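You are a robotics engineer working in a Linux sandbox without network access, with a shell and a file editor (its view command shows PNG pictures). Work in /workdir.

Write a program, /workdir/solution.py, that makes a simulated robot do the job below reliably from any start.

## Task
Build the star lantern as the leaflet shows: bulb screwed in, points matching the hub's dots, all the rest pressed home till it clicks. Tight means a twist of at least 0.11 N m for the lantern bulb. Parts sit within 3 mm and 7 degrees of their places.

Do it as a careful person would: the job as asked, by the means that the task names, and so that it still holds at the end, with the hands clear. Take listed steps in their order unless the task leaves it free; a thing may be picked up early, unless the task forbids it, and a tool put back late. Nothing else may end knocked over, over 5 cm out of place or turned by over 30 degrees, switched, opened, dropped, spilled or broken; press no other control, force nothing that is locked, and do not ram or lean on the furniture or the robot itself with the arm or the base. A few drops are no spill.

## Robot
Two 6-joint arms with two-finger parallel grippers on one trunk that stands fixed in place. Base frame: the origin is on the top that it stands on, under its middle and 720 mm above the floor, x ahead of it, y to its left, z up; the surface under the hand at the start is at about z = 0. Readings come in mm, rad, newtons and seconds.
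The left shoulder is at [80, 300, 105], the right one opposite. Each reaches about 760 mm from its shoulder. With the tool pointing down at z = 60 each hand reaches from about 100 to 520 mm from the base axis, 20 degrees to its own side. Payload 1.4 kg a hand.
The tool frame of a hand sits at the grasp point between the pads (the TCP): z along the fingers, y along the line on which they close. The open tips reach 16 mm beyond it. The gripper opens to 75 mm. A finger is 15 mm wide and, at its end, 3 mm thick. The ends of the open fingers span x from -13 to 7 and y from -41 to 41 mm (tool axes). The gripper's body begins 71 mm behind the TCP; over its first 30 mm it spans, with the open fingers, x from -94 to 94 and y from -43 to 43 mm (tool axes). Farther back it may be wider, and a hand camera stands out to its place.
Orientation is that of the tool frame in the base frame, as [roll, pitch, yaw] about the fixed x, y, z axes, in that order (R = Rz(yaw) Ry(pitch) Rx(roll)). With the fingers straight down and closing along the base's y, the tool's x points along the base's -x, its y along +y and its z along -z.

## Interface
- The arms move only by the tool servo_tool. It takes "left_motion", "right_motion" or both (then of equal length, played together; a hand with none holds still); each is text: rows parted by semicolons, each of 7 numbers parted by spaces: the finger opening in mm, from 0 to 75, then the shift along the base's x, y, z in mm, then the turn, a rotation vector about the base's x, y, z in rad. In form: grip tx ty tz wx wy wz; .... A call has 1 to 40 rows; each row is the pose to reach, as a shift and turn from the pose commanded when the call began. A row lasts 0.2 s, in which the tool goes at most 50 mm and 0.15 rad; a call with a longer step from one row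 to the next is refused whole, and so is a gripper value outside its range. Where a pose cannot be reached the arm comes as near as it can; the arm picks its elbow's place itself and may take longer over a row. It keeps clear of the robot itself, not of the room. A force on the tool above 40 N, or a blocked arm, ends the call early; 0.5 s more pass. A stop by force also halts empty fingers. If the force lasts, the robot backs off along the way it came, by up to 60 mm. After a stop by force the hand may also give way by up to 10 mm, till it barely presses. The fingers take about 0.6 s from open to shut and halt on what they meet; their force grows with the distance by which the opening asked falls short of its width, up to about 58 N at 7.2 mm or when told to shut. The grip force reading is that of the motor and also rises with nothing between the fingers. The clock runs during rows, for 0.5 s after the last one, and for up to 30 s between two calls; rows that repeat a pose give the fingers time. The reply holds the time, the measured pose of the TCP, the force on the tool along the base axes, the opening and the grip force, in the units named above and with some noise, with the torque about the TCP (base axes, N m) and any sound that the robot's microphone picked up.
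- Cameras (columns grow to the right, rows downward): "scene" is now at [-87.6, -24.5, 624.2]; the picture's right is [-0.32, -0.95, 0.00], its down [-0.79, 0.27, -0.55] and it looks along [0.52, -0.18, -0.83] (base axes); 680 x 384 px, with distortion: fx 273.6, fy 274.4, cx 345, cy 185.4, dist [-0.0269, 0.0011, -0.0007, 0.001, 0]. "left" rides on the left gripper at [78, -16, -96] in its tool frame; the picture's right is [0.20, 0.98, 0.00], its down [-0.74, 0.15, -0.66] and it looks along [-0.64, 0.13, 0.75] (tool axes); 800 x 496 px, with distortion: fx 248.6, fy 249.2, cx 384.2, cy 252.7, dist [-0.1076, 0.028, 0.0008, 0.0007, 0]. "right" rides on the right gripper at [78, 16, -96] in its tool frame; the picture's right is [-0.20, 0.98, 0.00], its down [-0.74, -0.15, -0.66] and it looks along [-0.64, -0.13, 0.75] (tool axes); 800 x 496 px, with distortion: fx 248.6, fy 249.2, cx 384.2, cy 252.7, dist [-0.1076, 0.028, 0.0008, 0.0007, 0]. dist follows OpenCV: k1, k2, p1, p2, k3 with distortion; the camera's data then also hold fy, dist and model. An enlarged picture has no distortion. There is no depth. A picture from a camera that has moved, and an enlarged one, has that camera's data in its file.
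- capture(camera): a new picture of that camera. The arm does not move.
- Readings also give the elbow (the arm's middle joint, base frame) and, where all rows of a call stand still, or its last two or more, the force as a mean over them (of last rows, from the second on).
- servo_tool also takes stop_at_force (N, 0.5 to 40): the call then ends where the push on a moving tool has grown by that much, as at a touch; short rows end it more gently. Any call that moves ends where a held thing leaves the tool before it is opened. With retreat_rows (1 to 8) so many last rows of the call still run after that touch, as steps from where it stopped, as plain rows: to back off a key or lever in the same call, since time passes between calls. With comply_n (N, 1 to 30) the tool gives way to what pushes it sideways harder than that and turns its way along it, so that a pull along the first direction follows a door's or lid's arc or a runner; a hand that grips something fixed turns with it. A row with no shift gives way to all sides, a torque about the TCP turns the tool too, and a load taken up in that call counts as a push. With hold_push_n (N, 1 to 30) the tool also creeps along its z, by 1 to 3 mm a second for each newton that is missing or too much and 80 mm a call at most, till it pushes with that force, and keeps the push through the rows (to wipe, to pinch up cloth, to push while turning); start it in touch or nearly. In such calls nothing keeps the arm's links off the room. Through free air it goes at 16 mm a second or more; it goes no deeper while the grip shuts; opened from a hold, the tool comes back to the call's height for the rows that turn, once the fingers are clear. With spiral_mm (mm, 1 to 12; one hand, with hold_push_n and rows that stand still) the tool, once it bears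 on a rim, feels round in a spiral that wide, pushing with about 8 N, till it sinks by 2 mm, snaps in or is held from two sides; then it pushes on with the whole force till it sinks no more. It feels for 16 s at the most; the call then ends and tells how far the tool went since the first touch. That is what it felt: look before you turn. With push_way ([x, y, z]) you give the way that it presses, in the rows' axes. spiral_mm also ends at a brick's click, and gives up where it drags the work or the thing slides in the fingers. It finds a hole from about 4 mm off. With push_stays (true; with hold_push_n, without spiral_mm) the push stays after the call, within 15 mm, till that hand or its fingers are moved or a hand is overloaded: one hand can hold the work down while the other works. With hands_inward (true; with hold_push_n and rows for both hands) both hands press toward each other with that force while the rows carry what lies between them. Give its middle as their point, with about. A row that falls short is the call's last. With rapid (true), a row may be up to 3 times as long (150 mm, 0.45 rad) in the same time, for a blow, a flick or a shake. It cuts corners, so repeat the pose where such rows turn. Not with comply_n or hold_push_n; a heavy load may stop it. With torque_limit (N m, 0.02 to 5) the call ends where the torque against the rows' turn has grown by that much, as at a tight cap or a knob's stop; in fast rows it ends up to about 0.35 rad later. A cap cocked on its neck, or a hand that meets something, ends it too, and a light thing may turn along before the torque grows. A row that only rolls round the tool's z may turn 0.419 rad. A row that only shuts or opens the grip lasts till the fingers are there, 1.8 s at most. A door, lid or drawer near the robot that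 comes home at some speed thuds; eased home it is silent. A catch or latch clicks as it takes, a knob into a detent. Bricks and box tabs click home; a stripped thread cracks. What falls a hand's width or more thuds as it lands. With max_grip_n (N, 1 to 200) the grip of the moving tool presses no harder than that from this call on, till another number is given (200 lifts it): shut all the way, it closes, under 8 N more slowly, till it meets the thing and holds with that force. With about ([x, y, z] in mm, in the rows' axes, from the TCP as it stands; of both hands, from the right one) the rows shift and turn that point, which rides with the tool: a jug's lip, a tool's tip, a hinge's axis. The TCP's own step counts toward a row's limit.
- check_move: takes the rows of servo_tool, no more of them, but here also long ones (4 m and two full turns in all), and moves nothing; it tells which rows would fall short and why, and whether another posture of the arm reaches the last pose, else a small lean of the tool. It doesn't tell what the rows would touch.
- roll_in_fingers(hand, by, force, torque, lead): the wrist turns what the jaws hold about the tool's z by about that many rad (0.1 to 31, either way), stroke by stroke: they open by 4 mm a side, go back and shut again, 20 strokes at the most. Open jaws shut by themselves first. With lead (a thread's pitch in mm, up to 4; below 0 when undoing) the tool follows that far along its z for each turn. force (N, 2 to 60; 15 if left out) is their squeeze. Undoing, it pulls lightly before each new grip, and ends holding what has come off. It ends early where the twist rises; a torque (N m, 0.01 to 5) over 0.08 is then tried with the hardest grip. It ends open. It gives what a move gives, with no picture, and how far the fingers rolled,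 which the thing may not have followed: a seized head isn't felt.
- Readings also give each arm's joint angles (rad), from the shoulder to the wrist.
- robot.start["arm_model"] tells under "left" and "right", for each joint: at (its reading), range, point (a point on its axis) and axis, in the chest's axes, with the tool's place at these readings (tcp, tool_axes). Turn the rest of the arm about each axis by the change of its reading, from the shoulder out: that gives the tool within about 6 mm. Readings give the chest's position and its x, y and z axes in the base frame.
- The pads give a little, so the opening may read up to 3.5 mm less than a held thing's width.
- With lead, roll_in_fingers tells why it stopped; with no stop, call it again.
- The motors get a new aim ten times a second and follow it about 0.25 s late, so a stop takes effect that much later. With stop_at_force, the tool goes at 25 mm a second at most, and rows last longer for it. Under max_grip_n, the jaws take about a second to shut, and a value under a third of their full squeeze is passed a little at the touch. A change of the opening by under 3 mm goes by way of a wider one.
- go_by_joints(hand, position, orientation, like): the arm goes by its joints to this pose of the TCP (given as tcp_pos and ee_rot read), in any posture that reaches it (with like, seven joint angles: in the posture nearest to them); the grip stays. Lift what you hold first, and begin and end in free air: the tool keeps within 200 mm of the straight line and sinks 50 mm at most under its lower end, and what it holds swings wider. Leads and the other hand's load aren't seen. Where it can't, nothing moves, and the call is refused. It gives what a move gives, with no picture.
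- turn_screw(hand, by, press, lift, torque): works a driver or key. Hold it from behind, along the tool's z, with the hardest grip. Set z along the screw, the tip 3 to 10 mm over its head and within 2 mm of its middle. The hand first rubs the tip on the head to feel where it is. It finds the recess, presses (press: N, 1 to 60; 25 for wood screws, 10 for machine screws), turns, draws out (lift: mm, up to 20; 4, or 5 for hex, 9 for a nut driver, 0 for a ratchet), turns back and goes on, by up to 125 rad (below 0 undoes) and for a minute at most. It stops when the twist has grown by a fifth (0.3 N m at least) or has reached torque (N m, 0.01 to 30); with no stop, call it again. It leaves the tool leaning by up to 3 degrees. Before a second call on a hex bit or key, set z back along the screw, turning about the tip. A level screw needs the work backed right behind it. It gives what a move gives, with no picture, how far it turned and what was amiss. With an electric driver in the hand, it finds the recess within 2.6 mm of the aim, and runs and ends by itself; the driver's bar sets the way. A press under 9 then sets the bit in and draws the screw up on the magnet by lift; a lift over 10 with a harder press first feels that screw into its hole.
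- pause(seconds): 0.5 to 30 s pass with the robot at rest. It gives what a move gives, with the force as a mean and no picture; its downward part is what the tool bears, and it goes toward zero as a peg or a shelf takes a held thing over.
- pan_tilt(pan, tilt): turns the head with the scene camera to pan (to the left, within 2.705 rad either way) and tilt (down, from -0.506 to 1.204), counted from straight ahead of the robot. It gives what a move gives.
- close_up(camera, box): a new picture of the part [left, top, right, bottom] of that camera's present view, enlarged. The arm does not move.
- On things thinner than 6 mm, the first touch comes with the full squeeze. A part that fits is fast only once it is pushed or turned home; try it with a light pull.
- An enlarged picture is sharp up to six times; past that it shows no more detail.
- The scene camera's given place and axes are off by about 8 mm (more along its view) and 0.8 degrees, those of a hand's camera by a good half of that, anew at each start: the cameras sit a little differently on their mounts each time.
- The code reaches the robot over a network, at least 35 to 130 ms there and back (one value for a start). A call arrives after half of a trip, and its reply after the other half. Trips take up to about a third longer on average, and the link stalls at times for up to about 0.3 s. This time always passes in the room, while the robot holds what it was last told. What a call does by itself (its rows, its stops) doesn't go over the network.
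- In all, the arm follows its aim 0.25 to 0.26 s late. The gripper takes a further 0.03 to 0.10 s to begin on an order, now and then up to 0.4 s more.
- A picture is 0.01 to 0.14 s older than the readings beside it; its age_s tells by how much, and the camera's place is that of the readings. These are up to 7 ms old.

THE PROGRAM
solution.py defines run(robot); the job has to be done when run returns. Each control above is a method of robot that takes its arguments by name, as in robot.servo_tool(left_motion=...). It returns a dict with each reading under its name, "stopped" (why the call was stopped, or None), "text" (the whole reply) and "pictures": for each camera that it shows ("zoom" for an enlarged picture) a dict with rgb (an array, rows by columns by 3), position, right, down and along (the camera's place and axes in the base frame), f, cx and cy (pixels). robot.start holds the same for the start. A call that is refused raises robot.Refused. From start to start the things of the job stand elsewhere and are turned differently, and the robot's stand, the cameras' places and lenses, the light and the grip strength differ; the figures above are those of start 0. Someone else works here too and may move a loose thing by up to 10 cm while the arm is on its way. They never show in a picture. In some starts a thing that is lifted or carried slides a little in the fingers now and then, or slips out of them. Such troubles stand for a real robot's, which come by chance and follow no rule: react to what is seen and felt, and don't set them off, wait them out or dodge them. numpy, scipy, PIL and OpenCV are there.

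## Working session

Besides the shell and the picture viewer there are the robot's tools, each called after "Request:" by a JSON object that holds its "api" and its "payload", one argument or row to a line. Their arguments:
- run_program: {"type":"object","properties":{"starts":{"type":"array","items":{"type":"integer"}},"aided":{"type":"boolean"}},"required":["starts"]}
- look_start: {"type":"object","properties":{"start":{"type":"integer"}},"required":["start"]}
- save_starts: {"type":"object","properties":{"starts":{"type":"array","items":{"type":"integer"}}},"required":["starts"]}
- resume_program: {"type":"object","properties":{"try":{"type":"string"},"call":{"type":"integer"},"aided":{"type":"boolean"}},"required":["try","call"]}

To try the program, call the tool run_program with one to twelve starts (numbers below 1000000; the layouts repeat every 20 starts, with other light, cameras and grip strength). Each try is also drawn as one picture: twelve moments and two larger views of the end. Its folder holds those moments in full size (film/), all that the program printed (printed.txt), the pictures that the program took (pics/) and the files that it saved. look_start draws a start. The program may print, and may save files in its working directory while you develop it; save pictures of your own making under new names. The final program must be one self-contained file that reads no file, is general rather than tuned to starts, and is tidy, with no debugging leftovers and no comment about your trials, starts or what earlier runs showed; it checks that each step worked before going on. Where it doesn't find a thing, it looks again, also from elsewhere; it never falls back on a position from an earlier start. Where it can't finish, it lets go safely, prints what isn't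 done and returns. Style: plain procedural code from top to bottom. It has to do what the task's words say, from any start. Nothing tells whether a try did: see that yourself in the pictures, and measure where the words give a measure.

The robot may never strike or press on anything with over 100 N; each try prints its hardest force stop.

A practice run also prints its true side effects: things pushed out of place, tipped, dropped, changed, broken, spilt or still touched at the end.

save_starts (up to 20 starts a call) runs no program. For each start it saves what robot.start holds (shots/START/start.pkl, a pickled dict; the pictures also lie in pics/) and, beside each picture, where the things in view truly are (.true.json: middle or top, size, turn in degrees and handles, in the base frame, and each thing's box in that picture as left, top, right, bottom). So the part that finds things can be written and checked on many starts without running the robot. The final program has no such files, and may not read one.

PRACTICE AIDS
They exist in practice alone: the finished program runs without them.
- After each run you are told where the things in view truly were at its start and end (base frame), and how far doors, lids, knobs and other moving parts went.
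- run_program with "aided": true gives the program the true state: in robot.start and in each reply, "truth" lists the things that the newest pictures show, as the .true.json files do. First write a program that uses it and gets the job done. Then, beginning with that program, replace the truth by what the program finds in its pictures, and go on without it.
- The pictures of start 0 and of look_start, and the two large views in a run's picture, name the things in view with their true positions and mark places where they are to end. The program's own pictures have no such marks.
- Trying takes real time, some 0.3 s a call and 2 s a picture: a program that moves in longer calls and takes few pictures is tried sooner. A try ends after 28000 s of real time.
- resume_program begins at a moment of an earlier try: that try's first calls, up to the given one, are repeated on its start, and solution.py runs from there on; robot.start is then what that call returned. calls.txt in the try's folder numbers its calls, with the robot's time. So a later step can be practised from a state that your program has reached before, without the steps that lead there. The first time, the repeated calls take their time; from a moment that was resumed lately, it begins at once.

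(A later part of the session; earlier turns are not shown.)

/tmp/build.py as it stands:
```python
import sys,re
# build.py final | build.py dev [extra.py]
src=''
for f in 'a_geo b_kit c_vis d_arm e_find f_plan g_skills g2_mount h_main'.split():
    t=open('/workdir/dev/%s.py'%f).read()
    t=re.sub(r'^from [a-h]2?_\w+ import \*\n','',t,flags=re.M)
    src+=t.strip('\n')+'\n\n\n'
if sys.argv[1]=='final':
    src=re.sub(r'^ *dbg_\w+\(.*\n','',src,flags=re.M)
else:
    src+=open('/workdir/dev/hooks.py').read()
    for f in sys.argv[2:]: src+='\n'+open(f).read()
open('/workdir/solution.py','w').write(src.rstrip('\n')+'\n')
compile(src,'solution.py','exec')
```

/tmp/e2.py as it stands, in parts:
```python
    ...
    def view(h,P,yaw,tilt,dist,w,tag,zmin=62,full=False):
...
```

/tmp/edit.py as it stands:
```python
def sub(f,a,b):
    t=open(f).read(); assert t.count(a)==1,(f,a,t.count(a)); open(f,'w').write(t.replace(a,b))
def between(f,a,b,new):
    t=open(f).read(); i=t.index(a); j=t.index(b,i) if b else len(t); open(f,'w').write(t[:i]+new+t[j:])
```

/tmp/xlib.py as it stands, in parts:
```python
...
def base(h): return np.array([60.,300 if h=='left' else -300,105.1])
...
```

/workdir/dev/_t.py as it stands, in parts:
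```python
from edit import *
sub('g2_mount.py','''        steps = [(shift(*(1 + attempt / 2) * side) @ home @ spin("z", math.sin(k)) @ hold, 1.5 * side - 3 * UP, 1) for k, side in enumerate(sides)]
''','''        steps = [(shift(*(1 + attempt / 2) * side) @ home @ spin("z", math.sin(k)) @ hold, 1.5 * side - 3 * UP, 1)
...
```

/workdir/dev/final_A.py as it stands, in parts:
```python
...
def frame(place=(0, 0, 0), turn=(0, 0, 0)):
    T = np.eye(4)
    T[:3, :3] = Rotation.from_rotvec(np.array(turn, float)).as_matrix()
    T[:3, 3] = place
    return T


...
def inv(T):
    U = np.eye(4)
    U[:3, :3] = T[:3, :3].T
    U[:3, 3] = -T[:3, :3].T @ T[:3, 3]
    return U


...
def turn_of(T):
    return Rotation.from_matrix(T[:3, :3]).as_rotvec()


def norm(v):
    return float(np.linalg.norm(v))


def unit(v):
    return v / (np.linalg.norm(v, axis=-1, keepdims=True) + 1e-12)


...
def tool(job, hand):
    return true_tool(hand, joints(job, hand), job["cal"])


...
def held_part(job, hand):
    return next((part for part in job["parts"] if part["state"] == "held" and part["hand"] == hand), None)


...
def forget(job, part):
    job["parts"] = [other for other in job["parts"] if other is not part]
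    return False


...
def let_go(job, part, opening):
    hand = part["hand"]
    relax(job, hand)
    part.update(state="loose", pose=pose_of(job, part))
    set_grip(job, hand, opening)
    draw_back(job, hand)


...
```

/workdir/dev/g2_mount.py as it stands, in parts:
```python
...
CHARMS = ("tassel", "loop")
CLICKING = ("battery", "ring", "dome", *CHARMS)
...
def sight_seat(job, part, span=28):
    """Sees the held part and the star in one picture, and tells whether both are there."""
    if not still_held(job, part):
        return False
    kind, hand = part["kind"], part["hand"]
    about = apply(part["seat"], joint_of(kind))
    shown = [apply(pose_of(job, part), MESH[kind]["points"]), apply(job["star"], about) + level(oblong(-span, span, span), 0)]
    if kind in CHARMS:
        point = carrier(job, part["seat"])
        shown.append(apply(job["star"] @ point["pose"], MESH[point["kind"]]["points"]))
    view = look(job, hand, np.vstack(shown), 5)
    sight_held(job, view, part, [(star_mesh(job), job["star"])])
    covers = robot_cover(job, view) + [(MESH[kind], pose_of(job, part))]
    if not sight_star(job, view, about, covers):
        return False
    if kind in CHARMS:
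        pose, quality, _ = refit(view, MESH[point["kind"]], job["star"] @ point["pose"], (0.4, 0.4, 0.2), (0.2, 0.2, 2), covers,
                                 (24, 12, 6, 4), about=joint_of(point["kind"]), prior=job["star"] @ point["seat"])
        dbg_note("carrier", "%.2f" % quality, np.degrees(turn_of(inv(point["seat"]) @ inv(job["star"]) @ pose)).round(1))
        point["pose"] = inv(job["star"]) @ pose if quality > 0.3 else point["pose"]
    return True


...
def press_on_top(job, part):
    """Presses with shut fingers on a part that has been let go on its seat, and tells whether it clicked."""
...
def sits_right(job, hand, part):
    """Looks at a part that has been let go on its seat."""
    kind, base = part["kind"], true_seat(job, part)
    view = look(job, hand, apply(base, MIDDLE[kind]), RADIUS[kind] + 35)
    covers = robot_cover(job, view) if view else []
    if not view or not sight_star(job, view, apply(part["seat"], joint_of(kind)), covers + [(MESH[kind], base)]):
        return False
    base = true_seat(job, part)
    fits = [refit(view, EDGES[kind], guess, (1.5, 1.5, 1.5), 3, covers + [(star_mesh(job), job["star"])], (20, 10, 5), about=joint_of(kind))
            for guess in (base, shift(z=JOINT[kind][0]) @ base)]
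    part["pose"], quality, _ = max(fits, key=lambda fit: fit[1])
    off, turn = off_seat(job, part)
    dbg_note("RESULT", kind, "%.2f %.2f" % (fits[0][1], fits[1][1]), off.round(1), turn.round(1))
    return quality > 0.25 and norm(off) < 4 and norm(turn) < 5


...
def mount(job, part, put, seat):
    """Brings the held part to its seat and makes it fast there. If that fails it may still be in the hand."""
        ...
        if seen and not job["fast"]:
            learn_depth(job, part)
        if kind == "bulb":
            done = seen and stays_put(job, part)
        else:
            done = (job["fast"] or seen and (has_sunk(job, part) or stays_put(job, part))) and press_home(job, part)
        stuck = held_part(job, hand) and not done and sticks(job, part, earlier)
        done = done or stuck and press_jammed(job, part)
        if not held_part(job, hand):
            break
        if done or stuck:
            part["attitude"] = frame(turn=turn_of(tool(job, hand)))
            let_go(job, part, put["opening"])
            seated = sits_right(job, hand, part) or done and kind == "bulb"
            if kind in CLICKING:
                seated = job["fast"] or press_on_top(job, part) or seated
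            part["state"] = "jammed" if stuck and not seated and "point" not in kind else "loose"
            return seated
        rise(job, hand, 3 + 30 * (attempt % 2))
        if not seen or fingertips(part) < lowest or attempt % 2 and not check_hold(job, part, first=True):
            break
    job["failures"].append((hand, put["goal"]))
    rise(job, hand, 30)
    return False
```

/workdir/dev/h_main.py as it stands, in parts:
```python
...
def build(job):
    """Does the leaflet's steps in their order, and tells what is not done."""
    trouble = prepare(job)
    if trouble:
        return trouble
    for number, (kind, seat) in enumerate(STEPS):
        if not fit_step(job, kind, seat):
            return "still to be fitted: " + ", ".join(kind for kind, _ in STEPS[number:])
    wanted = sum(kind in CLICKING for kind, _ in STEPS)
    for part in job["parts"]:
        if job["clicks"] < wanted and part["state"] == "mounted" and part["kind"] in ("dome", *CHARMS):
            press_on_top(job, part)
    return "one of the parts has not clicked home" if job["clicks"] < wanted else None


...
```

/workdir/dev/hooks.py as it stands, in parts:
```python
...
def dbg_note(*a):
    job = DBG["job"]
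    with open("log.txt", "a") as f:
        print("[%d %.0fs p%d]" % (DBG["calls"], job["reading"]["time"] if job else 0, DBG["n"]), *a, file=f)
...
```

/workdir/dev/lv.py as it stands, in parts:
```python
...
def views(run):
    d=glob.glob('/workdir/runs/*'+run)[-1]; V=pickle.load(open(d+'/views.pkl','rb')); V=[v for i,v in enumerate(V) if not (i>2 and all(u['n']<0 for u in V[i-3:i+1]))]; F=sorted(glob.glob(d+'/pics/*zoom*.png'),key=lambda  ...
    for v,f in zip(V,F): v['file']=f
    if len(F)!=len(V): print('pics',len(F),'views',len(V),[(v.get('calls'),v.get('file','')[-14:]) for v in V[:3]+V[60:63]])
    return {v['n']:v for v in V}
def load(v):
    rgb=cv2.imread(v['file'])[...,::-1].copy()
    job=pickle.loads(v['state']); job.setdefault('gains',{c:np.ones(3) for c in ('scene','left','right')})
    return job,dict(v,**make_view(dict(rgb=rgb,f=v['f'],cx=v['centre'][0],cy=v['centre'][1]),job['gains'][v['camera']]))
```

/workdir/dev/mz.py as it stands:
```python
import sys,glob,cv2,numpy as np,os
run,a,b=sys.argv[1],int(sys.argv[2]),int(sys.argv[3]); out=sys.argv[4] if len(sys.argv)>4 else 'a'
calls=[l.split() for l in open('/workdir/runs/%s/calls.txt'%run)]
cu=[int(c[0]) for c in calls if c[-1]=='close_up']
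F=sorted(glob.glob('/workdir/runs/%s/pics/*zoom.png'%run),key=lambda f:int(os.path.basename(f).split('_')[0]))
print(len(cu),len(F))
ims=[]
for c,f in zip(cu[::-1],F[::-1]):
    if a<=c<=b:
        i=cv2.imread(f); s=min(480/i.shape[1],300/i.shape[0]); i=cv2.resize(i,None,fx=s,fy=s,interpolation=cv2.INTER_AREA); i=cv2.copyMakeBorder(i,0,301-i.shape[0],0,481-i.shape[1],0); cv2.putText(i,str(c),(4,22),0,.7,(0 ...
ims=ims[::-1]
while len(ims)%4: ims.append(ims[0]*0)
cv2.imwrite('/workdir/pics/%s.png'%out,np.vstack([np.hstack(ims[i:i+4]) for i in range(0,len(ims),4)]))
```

Request:
{"api": "resume_program", "payload": {
  "try": "039_start402",
  "call": 594,
  "aided": true
}}

```text
start 402: the program ran to its end; ended at 922 s after 31 calls; force stops 0; side effects: sl loop is still touched; picture: runs/041_start402/film.png
truly, at the start (base frame, mm): red star point middle [300.0, 347.0, 22.0], turned 154.0 degrees; yellow star point middle [282.0, 523.0, 22.0], turned 103.0 degrees; yellow star point middle [205.0, 252.0, 22.0], turned -92.0 degrees; green star point middle [404.0, 552.0, 17.0], turned -76.0 degrees; green star point middle [124.0, 140.0, 13.0], turned -35.0 degrees; lantern bulb middle [451.0, 224.0, 26.0], turned 91.0 degrees; short battery middle [390.0, -13.0, 24.0], turned -36.0 degrees; short battery middle [451.0, 112.0, 24.0], turned -131.0 degrees; locking ring middle [364.0, -118.0, 19.0], turned 92.0 degrees; lantern dome middle [415.0, -252.0, 36.0], turned 156.0 degrees; tassel middle [310.0, -43.0, 18.0], turned 90.0 degrees; tassel middle [136.0, -218.0, 9.0], turned -62.0 degrees; hanging loop middle [226.0, -180.0, 30.0], turned -90.0 degrees; lantern hub middle [327.0, 150.0, 19.0], turned -90.0 degrees; black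 project board middle [335.0, 150.0, 15.0], turned -90.0 degrees; small yellow t-shirt middle [606.0, 229.0, 32.0], its own corners (two of the hem, then the upper outer ends) [[527.0, 225.0, 1.0], [599.0, 233.0, 1.0], [655.0, 131.0, 1.0], [551.0, 306.0, 1.0]], the middle of its top edge [690.0, 206.0, 5.0], 21% lying open
truly, at the end (base frame, mm): red star point middle [414.0, 151.0, 22.0], turned -89.0 degrees; yellow star point middle [360.0, 74.0, 22.0], turned -161.0 degrees; yellow star point middle [359.0, 225.0, 22.0], turned -18.0 degrees; green star point middle [271.0, 103.0, 22.0], turned 126.0 degrees; green star point middle [271.0, 195.0, 22.0], turned 54.0 degrees; locking ring middle [335.0, 149.0, 32.0], turned 77.0 degrees; lantern dome middle [335.0, 149.0, 55.0], turned -53.0 degrees; tassel middle [219.0, 233.0, 22.0], turned 53.0 degrees; tassel middle [219.0, 65.0, 22.0], turned 126.0 degrees; hanging loop middle [461.0, 153.0, 30.0], turned -89.0 degrees; lantern hub middle [329.0, 149.0, 19.0], turned -89.0 degrees; black project board middle [337.0, 149.0, 15.0], turned -90.0 degrees; small yellow t-shirt middle [606.0, 229.0, 32.0], its own corners (two of the hem, then the upper outer ends) [[527.0, 225.0, 1.0], [599.0, 233.0, 1.0], [655.0, 131.0, 1.0], [551.0, 306.0, 1.0]], the middle of its top edge [690.0, 206.0, 5.0], 21% lying open; star lantern leaflet middle [609.0, -164.0, 133.0], turned -90.0 degrees
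[451.4, 150.0, 46.5] [-178.4   -3.6 -178.9] [-13.9, 4.0, -3.1] [-0.03, -0.19, -0.02] 13.0 [] None
    [('red star point', [414.0, 151.0, 22.0], -89.0, 1, [9.0, 36.0]), ('hanging loop', [461.0, 151.0, 30.0], -90.0, 1, [25.0, 35.0])]
up [451.4, 150.0, 46.9] [-178.4   -3.6 -178.9] [-7.3, 1.8, -2.5] [-0.07, -0.16, 0.02] 13.0 [] None
rub [451.3, 150.3, 46.9] [-178.3   -3.7 -179. ] [-8.8, 2.7, -3.5] [-0.1, -0.18, 0.01] 13.0 [] None
    [('red star point', [414.0, 151.0, 22.0], -89.0, 1, [9.0, 36.0]), ('hanging loop', [461.0, 151.0, 30.0], -90.0, 1, [25.0, 36.0])]
up [451.3, 149.7, 47.7] [-178.4   -3.9 -179. ] [-5.2, 1.6, -3.2] [-0.09, -0.14, 0.0] 13.0 [] None
rub [454.4, 149.3, 47.2] [-179.    -5.9 -178.9] [-9.1, 1.4, -2.5] [-0.3, -0.86, -0.06] 13.0 [] None
    [('red star point', [416.0, 150.0, 24.0], -90.0, 3, [9.0, 40.0]), ('hanging loop', [463.0, 150.0, 30.0], -90.0, 4, [24.0, 36.0])]
up [454.3, 149.3, 47.4] [-179.    -5.9 -179. ] [-5.1, 0.5, -1.3] [-0.16, -0.66, -0.07] 13.0 [] None
rub [454.3, 149.3, 47.4] [-179.    -5.9 -179. ] [-4.9, 0.9, -1.5] [-0.25, -0.7, -0.12] 13.0 [] None
    [('red star point', [416.0, 150.0, 24.0], -90.0, 3, [9.0, 40.0]), ('hanging loop', [463.0, 150.0, 30.0], -90.0, 4, [24.0, 36.0])]
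up [454.1, 149.2, 47.6] [-179.    -5.9 -179. ] [-8.6, 1.6, -3.8] [-0.26, -0.74, -0.03] 13.0 [] None
rub [454.1, 149.1, 47.6] [-179.    -5.9 -179. ] [-8.8, 3.8, -3.2] [-0.23, -0.78, -0.07] 13.0 [] None
    [('red star point', [416.0, 150.0, 24.0], -90.0, 3, [9.0, 40.0]), ('hanging loop', [463.0, 150.0, 30.0], -90.0, 4, [24.0, 36.0])]
down [454.5, 149.0, 47.5] [-179.    -5.8 -179. ] [7.1, -3.5, 2.5] [-0.13, -0.2, -0.07] 13.0 [] None
down [453.6, 149.8, 47.2] [-179.    -5.7 -178.9] [7.7, -2.8, 4.1] [-0.04, -0.11, -0.06] 13.0 [] None
down [454.1, 149.7, 46.7] [-178.9   -5.5 -178.9] [8.8, -3.2, 6.5] [-0.01, -0.12, -0.02] 13.0 [] None
down [454.1, 149.6, 46.0] [-178.7   -5.  -178.8] [10.0, -3.8, 7.3] [0.03, 0.02, -0.03] 13.0 [] None
down [453.8, 149.8, 45.7] [-178.7   -4.8 -178.8] [12.1, -4.3, 8.9] [0.07, -0.03, 0.0] 13.0 [] None
down [453.2, 149.6, 45.1] [-178.6   -4.5 -178.8] [7.6, -3.4, 10.3] [0.01, -0.2, -0.02] 13.0 [] None
down [453.0, 149.8, 44.8] [-178.5   -4.3 -178.7] [7.5, -2.3, 12.3] [0.08, -0.17, -0.02] 13.0 [] None
rub [452.0, 150.8, 44.6] [-178.1   -3.8 -178.2] [-6.8, 2.4, 5.7] [-0.01, -0.1, -0.04] 13.0 [] None
    [('red star point', [414.0, 151.0, 22.0], -89.0, 1, [9.0, 35.0]), ('hanging loop', [461.0, 153.0, 30.0], -89.0, 1, [24.0, 35.0])]
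```

```bash
cd /workdir; cat runs/041_start402/printed.txt | cut -c1-170
```

```text
start [451.2, 149.4, 46.0] [-178.5   -3.4 -178.8] [1.4, -1.3, 5.0] [0.07, -0.09, -0.01] 13.0 [] None
    [('red star point', [413.0, 150.0, 22.0], -89.0, 1, [9.0, 35.0]), ('hanging loop', [460.0, 151.0, 30.0], -90.0, 1, [24.0, 35.0])]
up [450.8, 149.4, 46.2] [-178.5   -3.5 -178.8] [-1.0, 0.3, 3.3] [-0.04, -0.07, -0.02] 13.0 [] None
rub [449.6, 149.7, 46.6] [-178.2   -3.3 -178.9] [-7.3, 2.6, -0.1] [-0.06, -0.09, 0.0] 13.0 [] None
    [('red star point', [412.0, 150.0, 22.0], -89.0, 1, [9.0, 36.0]), ('hanging loop', [459.0, 151.0, 30.0], -90.0, 1, [25.0, 35.0])]
up [450.1, 149.4, 46.6] [-178.3   -3.4 -178.9] [-3.3, 1.2, 0.6] [-0.05, -0.02, -0.03] 13.0 [] None
rub [450.5, 149.8, 46.4] [-178.4   -3.8 -178.9] [-7.5, 4.2, 0.3] [-0.1, -0.15, -0.04] 13.0 [] None
    [('red star point', [413.0, 150.0, 22.0], -89.0, 1, [9.0, 36.0]), ('hanging loop', [460.0, 151.0, 30.0], -90.0, 2, [24.0, 35.0])]
up [450.5, 149.8, 46.6] [-178.4   -3.9 -178.9] [-8.2, 2.0, -0.8] [-0.07, -0.19, -0.04] 13.0 [] None
rub [451.4, 150.0, 46.5] [-178.4   -3.6 -178.9] [-13.9, 4.0, -3.1] [-0.03, -0.19, -0.02] 13.0 [] None
    [('red star point', [414.0, 151.0, 22.0], -89.0, 1, [9.0, 36.0]), ('hanging loop', [461.0, 151.0, 30.0], -90.0, 1, [25.0, 35.0])]
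up [451.4, 150.0, 46.9] [-178.4   -3.6 -178.9] [-7.3, 1.8, -2.5] [-0.07, -0.16, 0.02] 13.0 [] None
rub [451.3, 150.3, 46.9] [-178.3   -3.7 -179. ] [-8.8, 2.7, -3.5] [-0.1, -0.18, 0.01] 13.0 [] None
    [('red star point', [414.0, 151.0, 22.0], -89.0, 1, [9.0, 36.0]), ('hanging loop', [461.0, 151.0, 30.0], -90.0, 1, [25.0, 36.0])]
up [451.3, 149.7, 47.7] [-178.4   -3.9 -179. ] [-5.2, 1.6, -3.2] [-0.09, -0.14, 0.0] 13.0 [] None
rub [454.4, 149.3, 47.2] [-179.    -5.9 -178.9] [-9.1, 1.4, -2.5] [-0.3, -0.86, -0.06] 13.0 [] None
    [('red star point', [416.0, 150.0, 24.0], -90.0, 3, [9.0, 40.0]), ('hanging loop', [463.0, 150.0, 30.0], -90.0, 4, [24.0, 36.0])]
up [454.3, 149.3, 47.4] [-179.    -5.9 -179. ] [-5.1, 0.5, -1.3] [-0.16, -0.66, -0.07] 13.0 [] None
rub [454.3, 149.3, 47.4] [-179.    -5.9 -179. ] [-4.9, 0.9, -1.5] [-0.25, -0.7, -0.12] 13.0 [] None
    [('red star point', [416.0, 150.0, 24.0], -90.0, 3, [9.0, 40.0]), ('hanging loop', [463.0, 150.0, 30.0], -90.0, 4, [24.0, 36.0])]
up [454.1, 149.2, 47.6] [-179.    -5.9 -179. ] [-8.6, 1.6, -3.8] [-0.26, -0.74, -0.03] 13.0 [] None
rub [454.1, 149.1, 47.6] [-179.    -5.9 -179. ] [-8.8, 3.8, -3.2] [-0.23, -0.78, -0.07] 13.0 [] None
    [('red star point', [416.0, 150.0, 24.0], -90.0, 3, [9.0, 40.0]), ('hanging loop', [463.0, 150.0, 30.0], -90.0, 4, [24.0, 36.0])]
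down [454.5, 149.0, 47.5] [-179.    -5.8 -179. ] [7.1, -3.5, 2.5] [-0.13, -0.2, -0.07] 13.0 [] None
down [453.6, 149.8, 47.2] [-179.    -5.7 -178.9] [7.7, -2.8, 4.1] [-0.04, -0.11, -0.06] 13.0 [] None
down [454.1, 149.7, 46.7] [-178.9   -5.5 -178.9] [8.8, -3.2, 6.5] [-0.01, -0.12, -0.02] 13.0 [] None
down [454.1, 149.6, 46.0] [-178.7   -5.  -178.8] [10.0, -3.8, 7.3] [0.03, 0.02, -0.03] 13.0 [] None
down [453.8, 149.8, 45.7] [-178.7   -4.8 -178.8] [12.1, -4.3, 8.9] [0.07, -0.03, 0.0] 13.0 [] None
down [453.2, 149.6, 45.1] [-178.6   -4.5 -178.8] [7.6, -3.4, 10.3] [0.01, -0.2, -0.02] 13.0 [] None
down [453.0, 149.8, 44.8] [-178.5   -4.3 -178.7] [7.5, -2.3, 12.3] [0.08, -0.17, -0.02] 13.0 [] None
rub [452.0, 150.8, 44.6] [-178.1   -3.8 -178.2] [-6.8, 2.4, 5.7] [-0.01, -0.1, -0.04] 13.0 [] None
    [('red star point', [414.0, 151.0, 22.0], -89.0, 1, [9.0, 35.0]), ('hanging loop', [461.0, 153.0, 30.0], -89.0, 1, [24.0, 35.0])]
```

```bash
cd /workdir/runs; python3 /workdir/dev/mz.py 039_start408 619 632 a; ls 039_start408/film; python3 - <<'EOF'
import glob,re,numpy as np,cv2
for kind in ('tassel','loop','battery','ring','dome'):
    R=[]
    for f in glob.glob('/workdir/runs/03[1-7]*/log.txt'):
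        for l in open(f):
            if 'RESULT '+kind in l:
                v=[float(x) for x in re.findall(r'-?\d+\.\d*',l.split('RESULT')[1])]; R.append((max(v[:2]),np.linalg.norm(v[2:5]),np.linalg.norm(v[5:8])))
    R=np.array(R); print(kind,len(R),'fail',((R[:,0]<=.25)|(R[:,1]>=4)|(R[:,2]>=5)).sum(),np.sort(R[:,1])[-4:].round(1),np.sort(R[:,2])[-4:].round(1))
F=sorted(glob.glob('/workdir/runs/039_start408/film/*'))
a=cv2.imread('/workdir/pics/a.png'); b=np.hstack([cv2.resize(cv2.imread(f),(641,362)) for f in F[9:12]]); b=cv2.copyMakeBorder(b,0,0,0,a.shape[1]-b.shape[1],0)
cv2.imwrite('/workdir/pics/a.png',np.vstack([a,b]))
EOF
cat 03[4-7]*/log.txt | grep -i "out of reach" | cut -c1-330 | head -5; cat 03[4-7]*/log.txt | grep -ci "out of reach"; grep -n "def route" -A48 /workdir/dev/f_plan.py
```

```text
227 227
00_0s.png
01_39s.png
02_80s.png
03_130s.png
04_186s.png
05_263s.png
06_362s.png
07_510s.png
08_667s.png
09_822s.png
10_974s.png
11_1115s.png
tassel 93 fail 15 [5.5 5.7 5.9 6.5] [4.  4.7 5.1 5.2]
loop 47 fail 8 [4.4 4.6 5.2 5.4] [1.9 2.1 2.2 2.6]
battery 96 fail 0 [1.9 1.9 1.9 2. ] [1.7 1.7 1.7 3.1]
ring 47 fail 0 [0.7 0.8 0.8 0.8] [0.7 0.8 0.9 1.2]
dome 47 fail 0 [1.7 1.7 1.7 1.8] [0.8 0.8 0.9 1.1]
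[558 761s p183] TEXT None right hand out of reach, approached as far as the arm can: row 2 (row 2: the arm would meet the robot's body; short by 12.0 mm and 0.0 rad) [0.7, 0.0, 0.1] [-1.4, -0.9, 1.7]
[559 762s p183] TEXT None right hand out of reach, approached as far as the arm can: row 1 (row 1: the arm would meet the robot's body; short by 8.0 mm and 0.0 rad) [-0.1, 0.5, 0.6] [-0.4, -0.2, 1.5]
[395 546s p134] TEXT None right hand out of reach, approached as far as the arm can: row 4 (row 4: the arm would meet the robot's body; short by 5.0 mm and 0.0 rad) [2.4, 1.4, 1.3] [0.0, -0.6, 1.9]
[403 554s p136] TEXT None right hand out of reach, approached as far as the arm can: row 5 (row 5: the arm would meet the robot's body; short by 5.0 mm and 0.0 rad) [2.2, 0.5, 0.9] [-0.5, 0.5, 2.7]
[402 566s p132] TEXT None right hand out of reach, approached as far as the arm can: row 3 (row 3: the arm would meet the robot's body; short by 5.0 mm and 0.0 rad) [1.7, 0.3, 1.1] [-0.1, -1.0, 2.2]
8
341:def route(job, hand, goal, heights, load=np.zeros((0, 3))):
342-    """Joint angles along a free way to the goal (joint angles): straight, or higher up, or by the folded posture."""
343-    cal, start = job["cal"], joints(job, hand)
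344-    opening = 5.0 * math.ceil(max(gap(job, hand), job[hand]["grip"]) / 5)
345-
346-    def above(q, height):
347-        T = true_tool(hand, q, cal)
348-        top = raised(job, hand, T, max(0.0, height - T[2, 3]))[2, 3] - T[2, 3]
349-        return [q] + [true_joints(hand, shift(z=z) @ T, cal) for z in np.linspace(0, top, 5)[1:] if top > 1]
350-
351-    def off_trunk(q):
352-        return np.r_[MIRROR[hand] * min(MIRROR[hand] * q[0], 0.8), q[1:]]
353-
354-    def worst(path, margin):
355-        points = np.vstack([gripper_points(hand, opening, opening, margin), load])
356-        fine = np.vstack([np.linspace(a, b, 2 + int(np.abs(b - a).max() / 0.05)) for a, b in zip(path, path[1:])])
357-        return min(clearance(heights, np.vstack([apply(true_tool(hand, q, cal), points), arm_points(hand, q)])) for q in fine)
358-
359-    for margin, least in ((10, -1), (1, min(0.0, worst([start, start], 1)) - 1)):
360-        ways = []
361-        for height, detour in ((0, 0), (90, 0), (115, 0), (145, 0), (115, 1), (145, 1), (115, 2), (145, 2), (180, 0), (180, 2)):
362-            up, down = above(start, height), above(goal, height)[::-1]
363-            a, b = off_trunk(up[-1]), off_trunk(down[0])
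364-            between = [[], [a, b], [a, np.r_[a[0], FOLDED[1:5], a[5]], np.r_[b[0], FOLDED[1:5], b[5]], b]][detour]
365-            ways.append((worst([up[-1], *between, down[0]], margin) + 0.1 * detour, up[1:] + between + down))
366-            if ways[-1][0] > 12:
367-                break
368-        room, path = max(ways, key=lambda way: way[0])
369-        if room > least:
370-            return path
371-    return None
372-
373-
374-def choose_parking(job, hand):
375-    """The folded posture, swung as far outward as the room allows."""
376-    heights = height_map(job, hand)
377-    for swing in np.arange(1.2, -0.5, -0.1):
378-        q = FOLDED + [-MIRROR[hand] * swing, 0, 0, 0, 0, 0]
379-        if clearance(heights, np.vstack([apply(tool_at(hand, q), gripper_points(hand, 75, 75, 40)), arm_points(hand, q)])) > 0:
380-            break
381-    return q
```

View /workdir/pics/a.png

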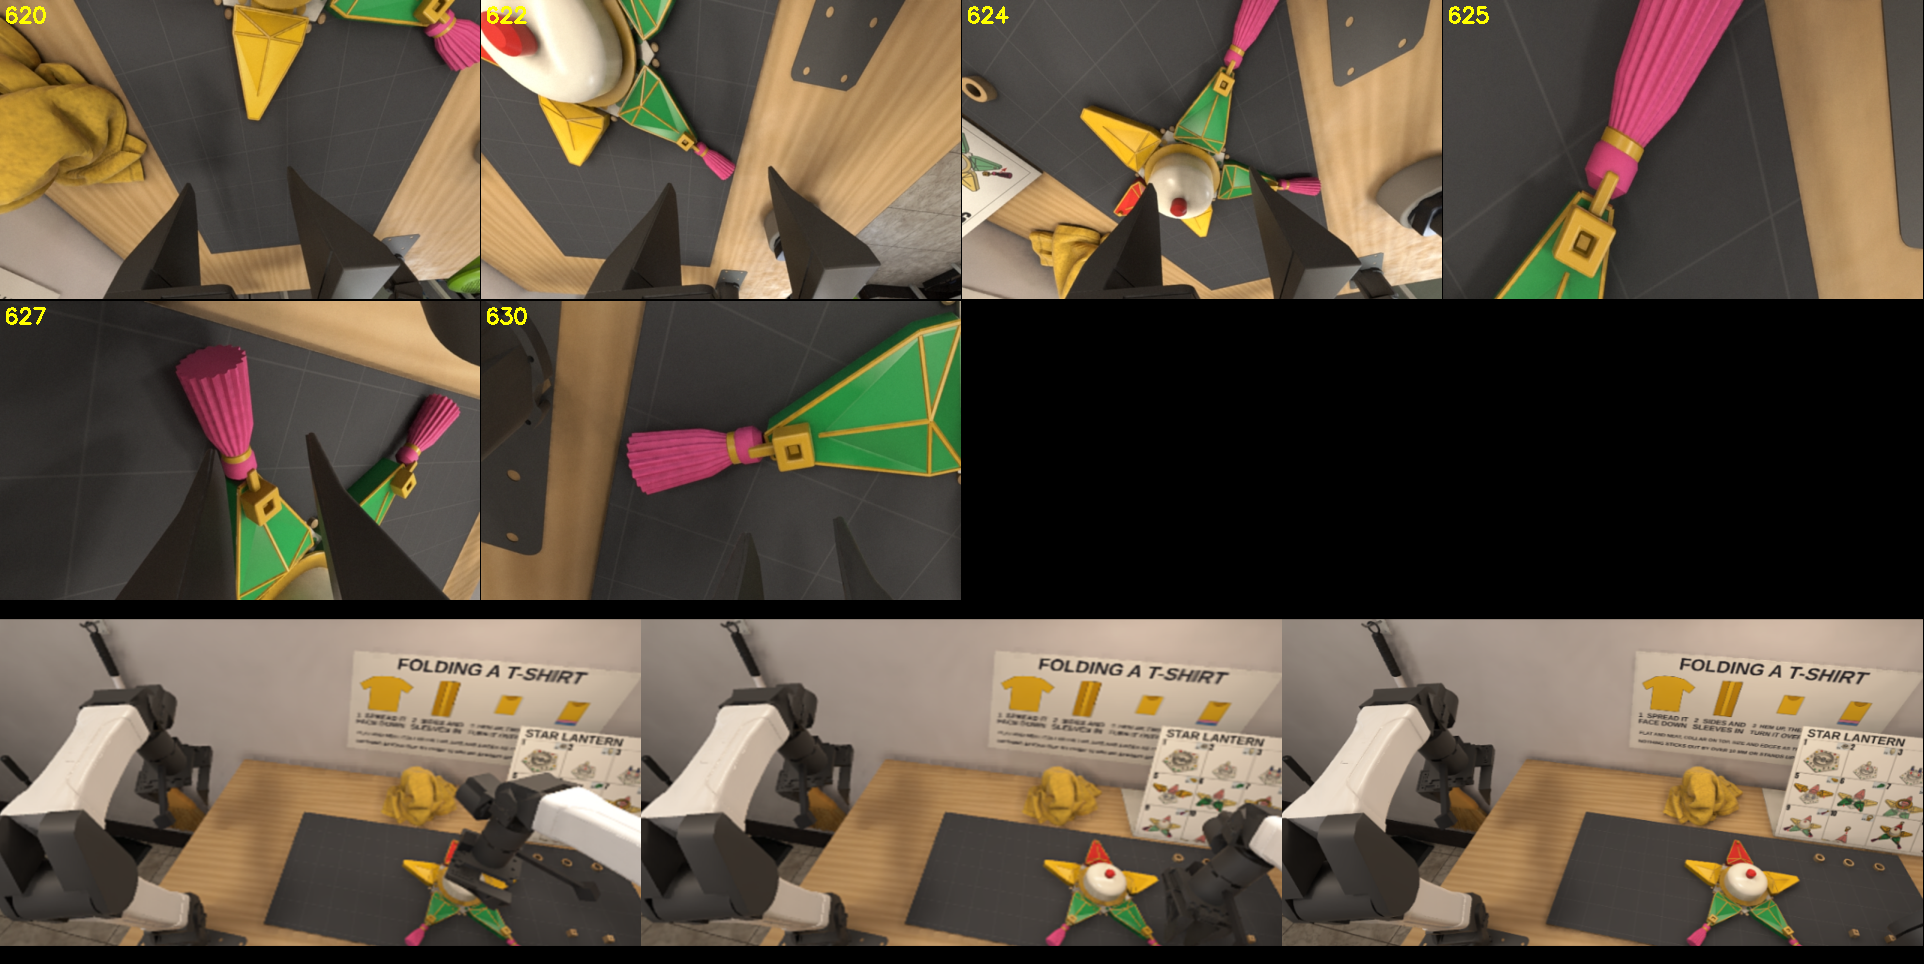

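```bash
cd /workdir/dev; mkdir -p old8; cp [a-h]_*.py g2_mount.py old8/; ./r <<'EOF'
from edit import *
sub('g2_mount.py','''        if not held_part(job, hand):
            break
        if done or stuck:
            part["attitude"] = frame(turn=turn_of(tool(job, hand)))
            let_go(job, part, put["opening"])
            seated = sits_right(job, hand, part) or done and kind == "bulb"
            if kind in CLICKING:
                seated = job["fast"] or press_on_top(job, part) or seated
            part["state"] = "jammed" if stuck and not seated and "point" not in kind else "loose"
            return seated
''','''        slipped = not held_part(job, hand)
        if done or stuck or slipped:
            part["attitude"] = frame(turn=turn_of(tool(job, hand)))
            let_go(job, part, put["opening"])
            seated = sits_right(job, hand, part) or done and kind == "bulb"
            if kind in CLICKING and (seated or job["fast"] or not slipped):
                seated = job["fast"] or press_on_top(job, part) or seated
            if slipped and seated:
                job["parts"].append(part)
            part["state"] = "jammed" if stuck and not (seated or slipped) and "point" not in kind else "loose"
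            return seated
''')
sub('g2_mount.py','''    """Looks at a part that has been let go on its seat."""
''','''    """Looks at a part that has been let go on its seat. The small charms' distance from the camera is less sure."""
''')
sub('g2_mount.py','''    return quality > 0.25 and norm(off) < 4 and norm(turn) < 5
''','''    if kind in CHARMS:
        ray = unit(base[:3, 3] - view["pose"][:3, 3])
        off -= 0.6 * ray * (off @ ray)
    dbg_note("ACROSS", kind, off.round(1))
    return quality > 0.25 and norm(off) < 4 and norm(turn) < (7 if kind in CHARMS else 5)
''')
sub('h_main.py','"one of the parts has not clicked home"','"all parts are on their seats, but one was not heard to click home"')
EOF
grep -n "def pose_of" -A4 *.py | grep -v "final_A\|^_t\|old" | head; cat lv.py | cut -c1-400; grep -h "RESULT \(tassel\|loop\)" ../runs/03[67]*/log.txt | awk '{print}' | python3 -c "
import sys,re,numpy as np
for l in sys.stdin:
    v=[float(x) for x in re.findall(r'-?\d+\.\d*',l.split('RESULT')[1])]
    if np.linalg.norm(v[2:5])>3.8: print(l.strip())
"
```

```text
e_find.py:50:def pose_of(job, part):
e_find.py-51-    """A loose part's pose is kept in the base frame, a held one's in the tool's and a mounted one's in the hub's."""
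e_find.py-52-    if part["state"] == "held":
e_find.py-53-        return tool(job, part["hand"]) @ part["pose"]
e_find.py-54-    return hub_pose(job["cal"]) @ part["pose"] if part["state"] == "mounted" else part["pose"]
--
import pickle,glob,builtins
for n in 'dbg_held dbg_fit dbg_reading dbg_view dbg_state_of dbg_checkpoint dbg_skip'.split(): setattr(builtins,n,lambda *a:None)
builtins.dbg_note=lambda *a:print('   ',*a)
from h_main import *
from dbg import draw,sheet
np.set_printoptions(suppress=True,linewidth=200,precision=2)
def views(run):
    d=glob.glob('/workdir/runs/*'+run)[-1]; V=pickle.load(open(d+'/views.pkl','rb')); V=[v for i,v in enumerate(V) if not (i>2 and all(u['n']<0 for u in V[i-3:i+1]))]; F=sorted(glob.glob(d+'/pics/*zoom*.png'),key=lambda f:int(f.split('/')[-1].split('_')[0]))
    for v,f in zip(V,F): v['file']=f
    if len(F)!=len(V): print('pics',len(F),'views',len(V),[(v.get('calls'),v.get('file','')[-14:]) for v in V[:3]+V[60:63]])
    return {v['n']:v for v in V}
def load(v):
    rgb=cv2.imread(v['file'])[...,::-1].copy()
    job=pickle.loads(v['state']); job.setdefault('gains',{c:np.ones(3) for c in ('scene','left','right')})
    return job,dict(v,**make_view(dict(rgb=rgb,f=v['f'],cx=v['centre'][0],cy=v['centre'][1]),job['gains'][v['camera']]))
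[703 939s p231] RESULT loop 0.73 0.75 [-2.9  0.4  3.6] [ 0.5 -0.4  0. ]
[523 721s p173] RESULT loop 0.69 0.70 [-2.7  0.4  3.3] [ 0.6 -0.5  0.4]
[494 689s p159] RESULT tassel 0.74 0.75 [ 1.1 -1.3  5.7] [-2.  -2.3  1.2]
[560 776s p184] RESULT loop 0.69 0.70 [-2.6  0.3  3. ] [ 0.1 -0.2 -0.8]
[606 794s p213] RESULT loop 0.72 0.72 [-3.3  0.4  4. ] [ 0.8 -0.8 -1.4]
[578 794s p205] RESULT loop 0.69 0.69 [-2.5  0.3  3. ] [ 0.  -0.2 -0.3]
[584 823s p191] RESULT tassel 0.77 0.79 [ 1.2 -1.4  5.2] [-2.1 -2.2  1.4]
[473 654s p157] RESULT tassel 0.77 0.77 [ 1.2 -1.5  4. ] [-1.3 -1.1 -1.8]
[607 846s p200] RESULT loop 0.73 0.73 [-2.2  0.3  3.1] [ 0.3 -0.3 -1.2]
[612 804s p202] RESULT loop 0.71 0.71 [-2.4  0.4  3.3] [ 0.7 -0.7 -0.2]
[523 680s p175] RESULT tassel 0.80 0.81 [ 1.4 -1.4  3.9] [-1.1 -1.1 -1.6]
[477 641s p163] RESULT tassel 0.77 0.78 [ 1.6 -1.7  4.3] [-1.3 -1.6 -2. ]
[516 684s p178] RESULT tassel 0.77 0.78 [ 1.5 -1.6  4.5] [-1.7 -1.3 -1.2]
[603 810s p207] RESULT loop 0.62 0.63 [-1.9  0.5  5. ] [ 0.   2.6 -0.4]
[576 764s p190] RESULT loop 0.74 0.75 [-2.4  0.3  3. ] [ 0.4 -0.2 -1.4]
```

```bash
cd /workdir/dev; grep -l "p159\] RESULT tassel 0.74 0.75" ../runs/03[67]*/log.txt; ./r <<'EOF'
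import glob
from lv import *
import g2_mount as G, g_skills as S
run=[f for f in glob.glob('/workdir/runs/03[67]*/log.txt') if 'p159] RESULT tassel 0.74 0.75' in open(f).read()][0].split('/')[-2]
V=views(run); job,view=load(V[159])
part=[p for p in job['parts'] if p['kind']=='tassel' and 'attitude' in p and p['state']=='loose'][0]
hand=part['hand']; seat=part['seat']
G.look=lambda *a: view
print('sits', G.sits_right(job,hand,part))
for fast,top in ((False,False),(True,False),(False,True)):
    job,view=load(V[159]); part=[p for p in job['parts'] if p['kind']=='tassel' and 'attitude' in p and p['state']=='loose'][0]
    n=len(job['parts']); part.update(state='held',pose=inv(tool(job,hand))@part['pose'])
    G.carry=lambda *a:True; G.sight_seat=lambda *a:True; G.ways_in=lambda *a:[(np.array([1.,0,0]),10)]
    def feel(job,part,*a):
        job['fast']=fast; return forget(job,part)
    G.feel_in=feel; S.relax=S.set_grip=S.draw_back=lambda *a,**k:True
    G.press_on_top=lambda *a:(print('press on top'),top)[1]
    print(G.mount(job,part,dict(goal=np.eye(4),opening=30),seat),n,len(job['parts']),part['state'])
EOF
python3 build.py final; python3 lint.py; grep -n "dbg\|tbulb\|open(\|truth\|pickle" ../solution.py; cp ../solution.py final_B.py; diff final_A.py final_B.py
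```

```text
../runs/036_start344/log.txt
    star 0.86 [ 1.2 -0.5  1. ] [ 0.  -0.1 -0.6]
    RESULT tassel 0.74 0.75 [ 1.1 -1.3  5.7] [-2.  -2.3  1.2]
    ACROSS tassel [ 0.6 -0.6  2.2]
sits True
    star 0.82 [-0.5  1.8  1.5] [-0.  -0.1 -0.3]
    RESULT tassel 0.72 0.75 [ 1.4 -1.6  6.7] [-2.  -1.6  1.2]
    ACROSS tassel [ 0.8 -0.9  2.6]
press on top
True 13 13 loose
unused top: ['run']
2409 lines; longest 140 over 140: 0
2102c2102
<     """Looks at a part that has been let go on its seat."""
---
>     """Looks at a part that has been let go on its seat. The small charms' distance from the camera is less sure."""
2113c2113,2116
<     return quality > 0.25 and norm(off) < 4 and norm(turn) < 5
---
>     if kind in CHARMS:
>         ray = unit(base[:3, 3] - view["pose"][:3, 3])
>         off -= 0.6 * ray * (off @ ray)
>     return quality > 0.25 and norm(off) < 4 and norm(turn) < (7 if kind in CHARMS else 5)
2255,2257c2258,2259
<         if not held_part(job, hand):
<             break
<         if done or stuck:
---
>         slipped = not held_part(job, hand)
>         if done or stuck or slipped:
2261c2263
<             if kind in CLICKING:
---
>             if kind in CLICKING and (seated or job["fast"] or not slipped):
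2263c2265,2267
<             part["state"] = "jammed" if stuck and not seated and "point" not in kind else "loose"
---
>             if slipped and seated:
>                 job["parts"].append(part)
>             part["state"] = "jammed" if stuck and not (seated or slipped) and "point" not in kind else "loose"
2391c2395
<     return "one of the parts has not clicked home" if job["clicks"] < wanted else None
---
>     return "all parts are on their seats, but one was not heard to click home" if job["clicks"] < wanted else None
Traceback (most recent call last):
  File "/workdir/dev/d_arm.py", line 174, in play_rows
    reading = take_reading(job, job["robot"].servo_tool(**{hand + "_motion": ";".join(rows)}, **options))
                                ~~~^^^^^^^^^
KeyError: 'robot'

During handling of the above exception, another exception occurred:

Traceback (most recent call last):
  File "/workdir/dev/_t.py", line 18, in <module>
    print(G.mount(job,part,dict(goal=np.eye(4),opening=30),seat),n,len(job['parts']),part['state'])
          ~~~~~~~^^^^^^^^^^^^^^^^^^^^^^^^^^^^^^^^^^^^^^^^^^^^^^^
  File "/workdir/dev/g2_mount.py", line 466, in mount
    done = (job["fast"] or seen and (has_sunk(job, part) or stays_put(job, part))) and press_home(job, part)
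                                                                                       ~~~~~~~~~~^^^^^^^^^^^
  File "/workdir/dev/g2_mount.py", line 227, in press_home
    return press(job, part, (3, 8)) or (grip_higher(job, part) and press(job, part, (4, 9, 15)))
           ~~~~~^^^^^^^^^^^^^^^^^^^
  File "/workdir/dev/g2_mount.py", line 199, in press
    bear_on(job, part["hand"], [(T, -5 * UP, 3)], point)
    ~~~~~~~^^^^^^^^^^^^^^^^^^^^^^^^^^^^^^^^^^^^^^^^^^^^^
  File "/workdir/dev/d_arm.py", line 247, in bear_on
    return play_path(job, hand, np.array(aims[1:]))
  File "/workdir/dev/d_arm.py", line 189, in play_path
    return all(play_rows(job, hand, piece, grip) for piece in pieces)
  File "/workdir/dev/d_arm.py", line 189, in <genexpr>
    return all(play_rows(job, hand, piece, grip) for piece in pieces)
               ~~~~~~~~~^^^^^^^^^^^^^^^^^^^^^^^^
  File "/workdir/dev/d_arm.py", line 175, in play_rows
    except job["robot"].Refused:
           ~~~^^^^^^^^^
KeyError: 'robot'
```

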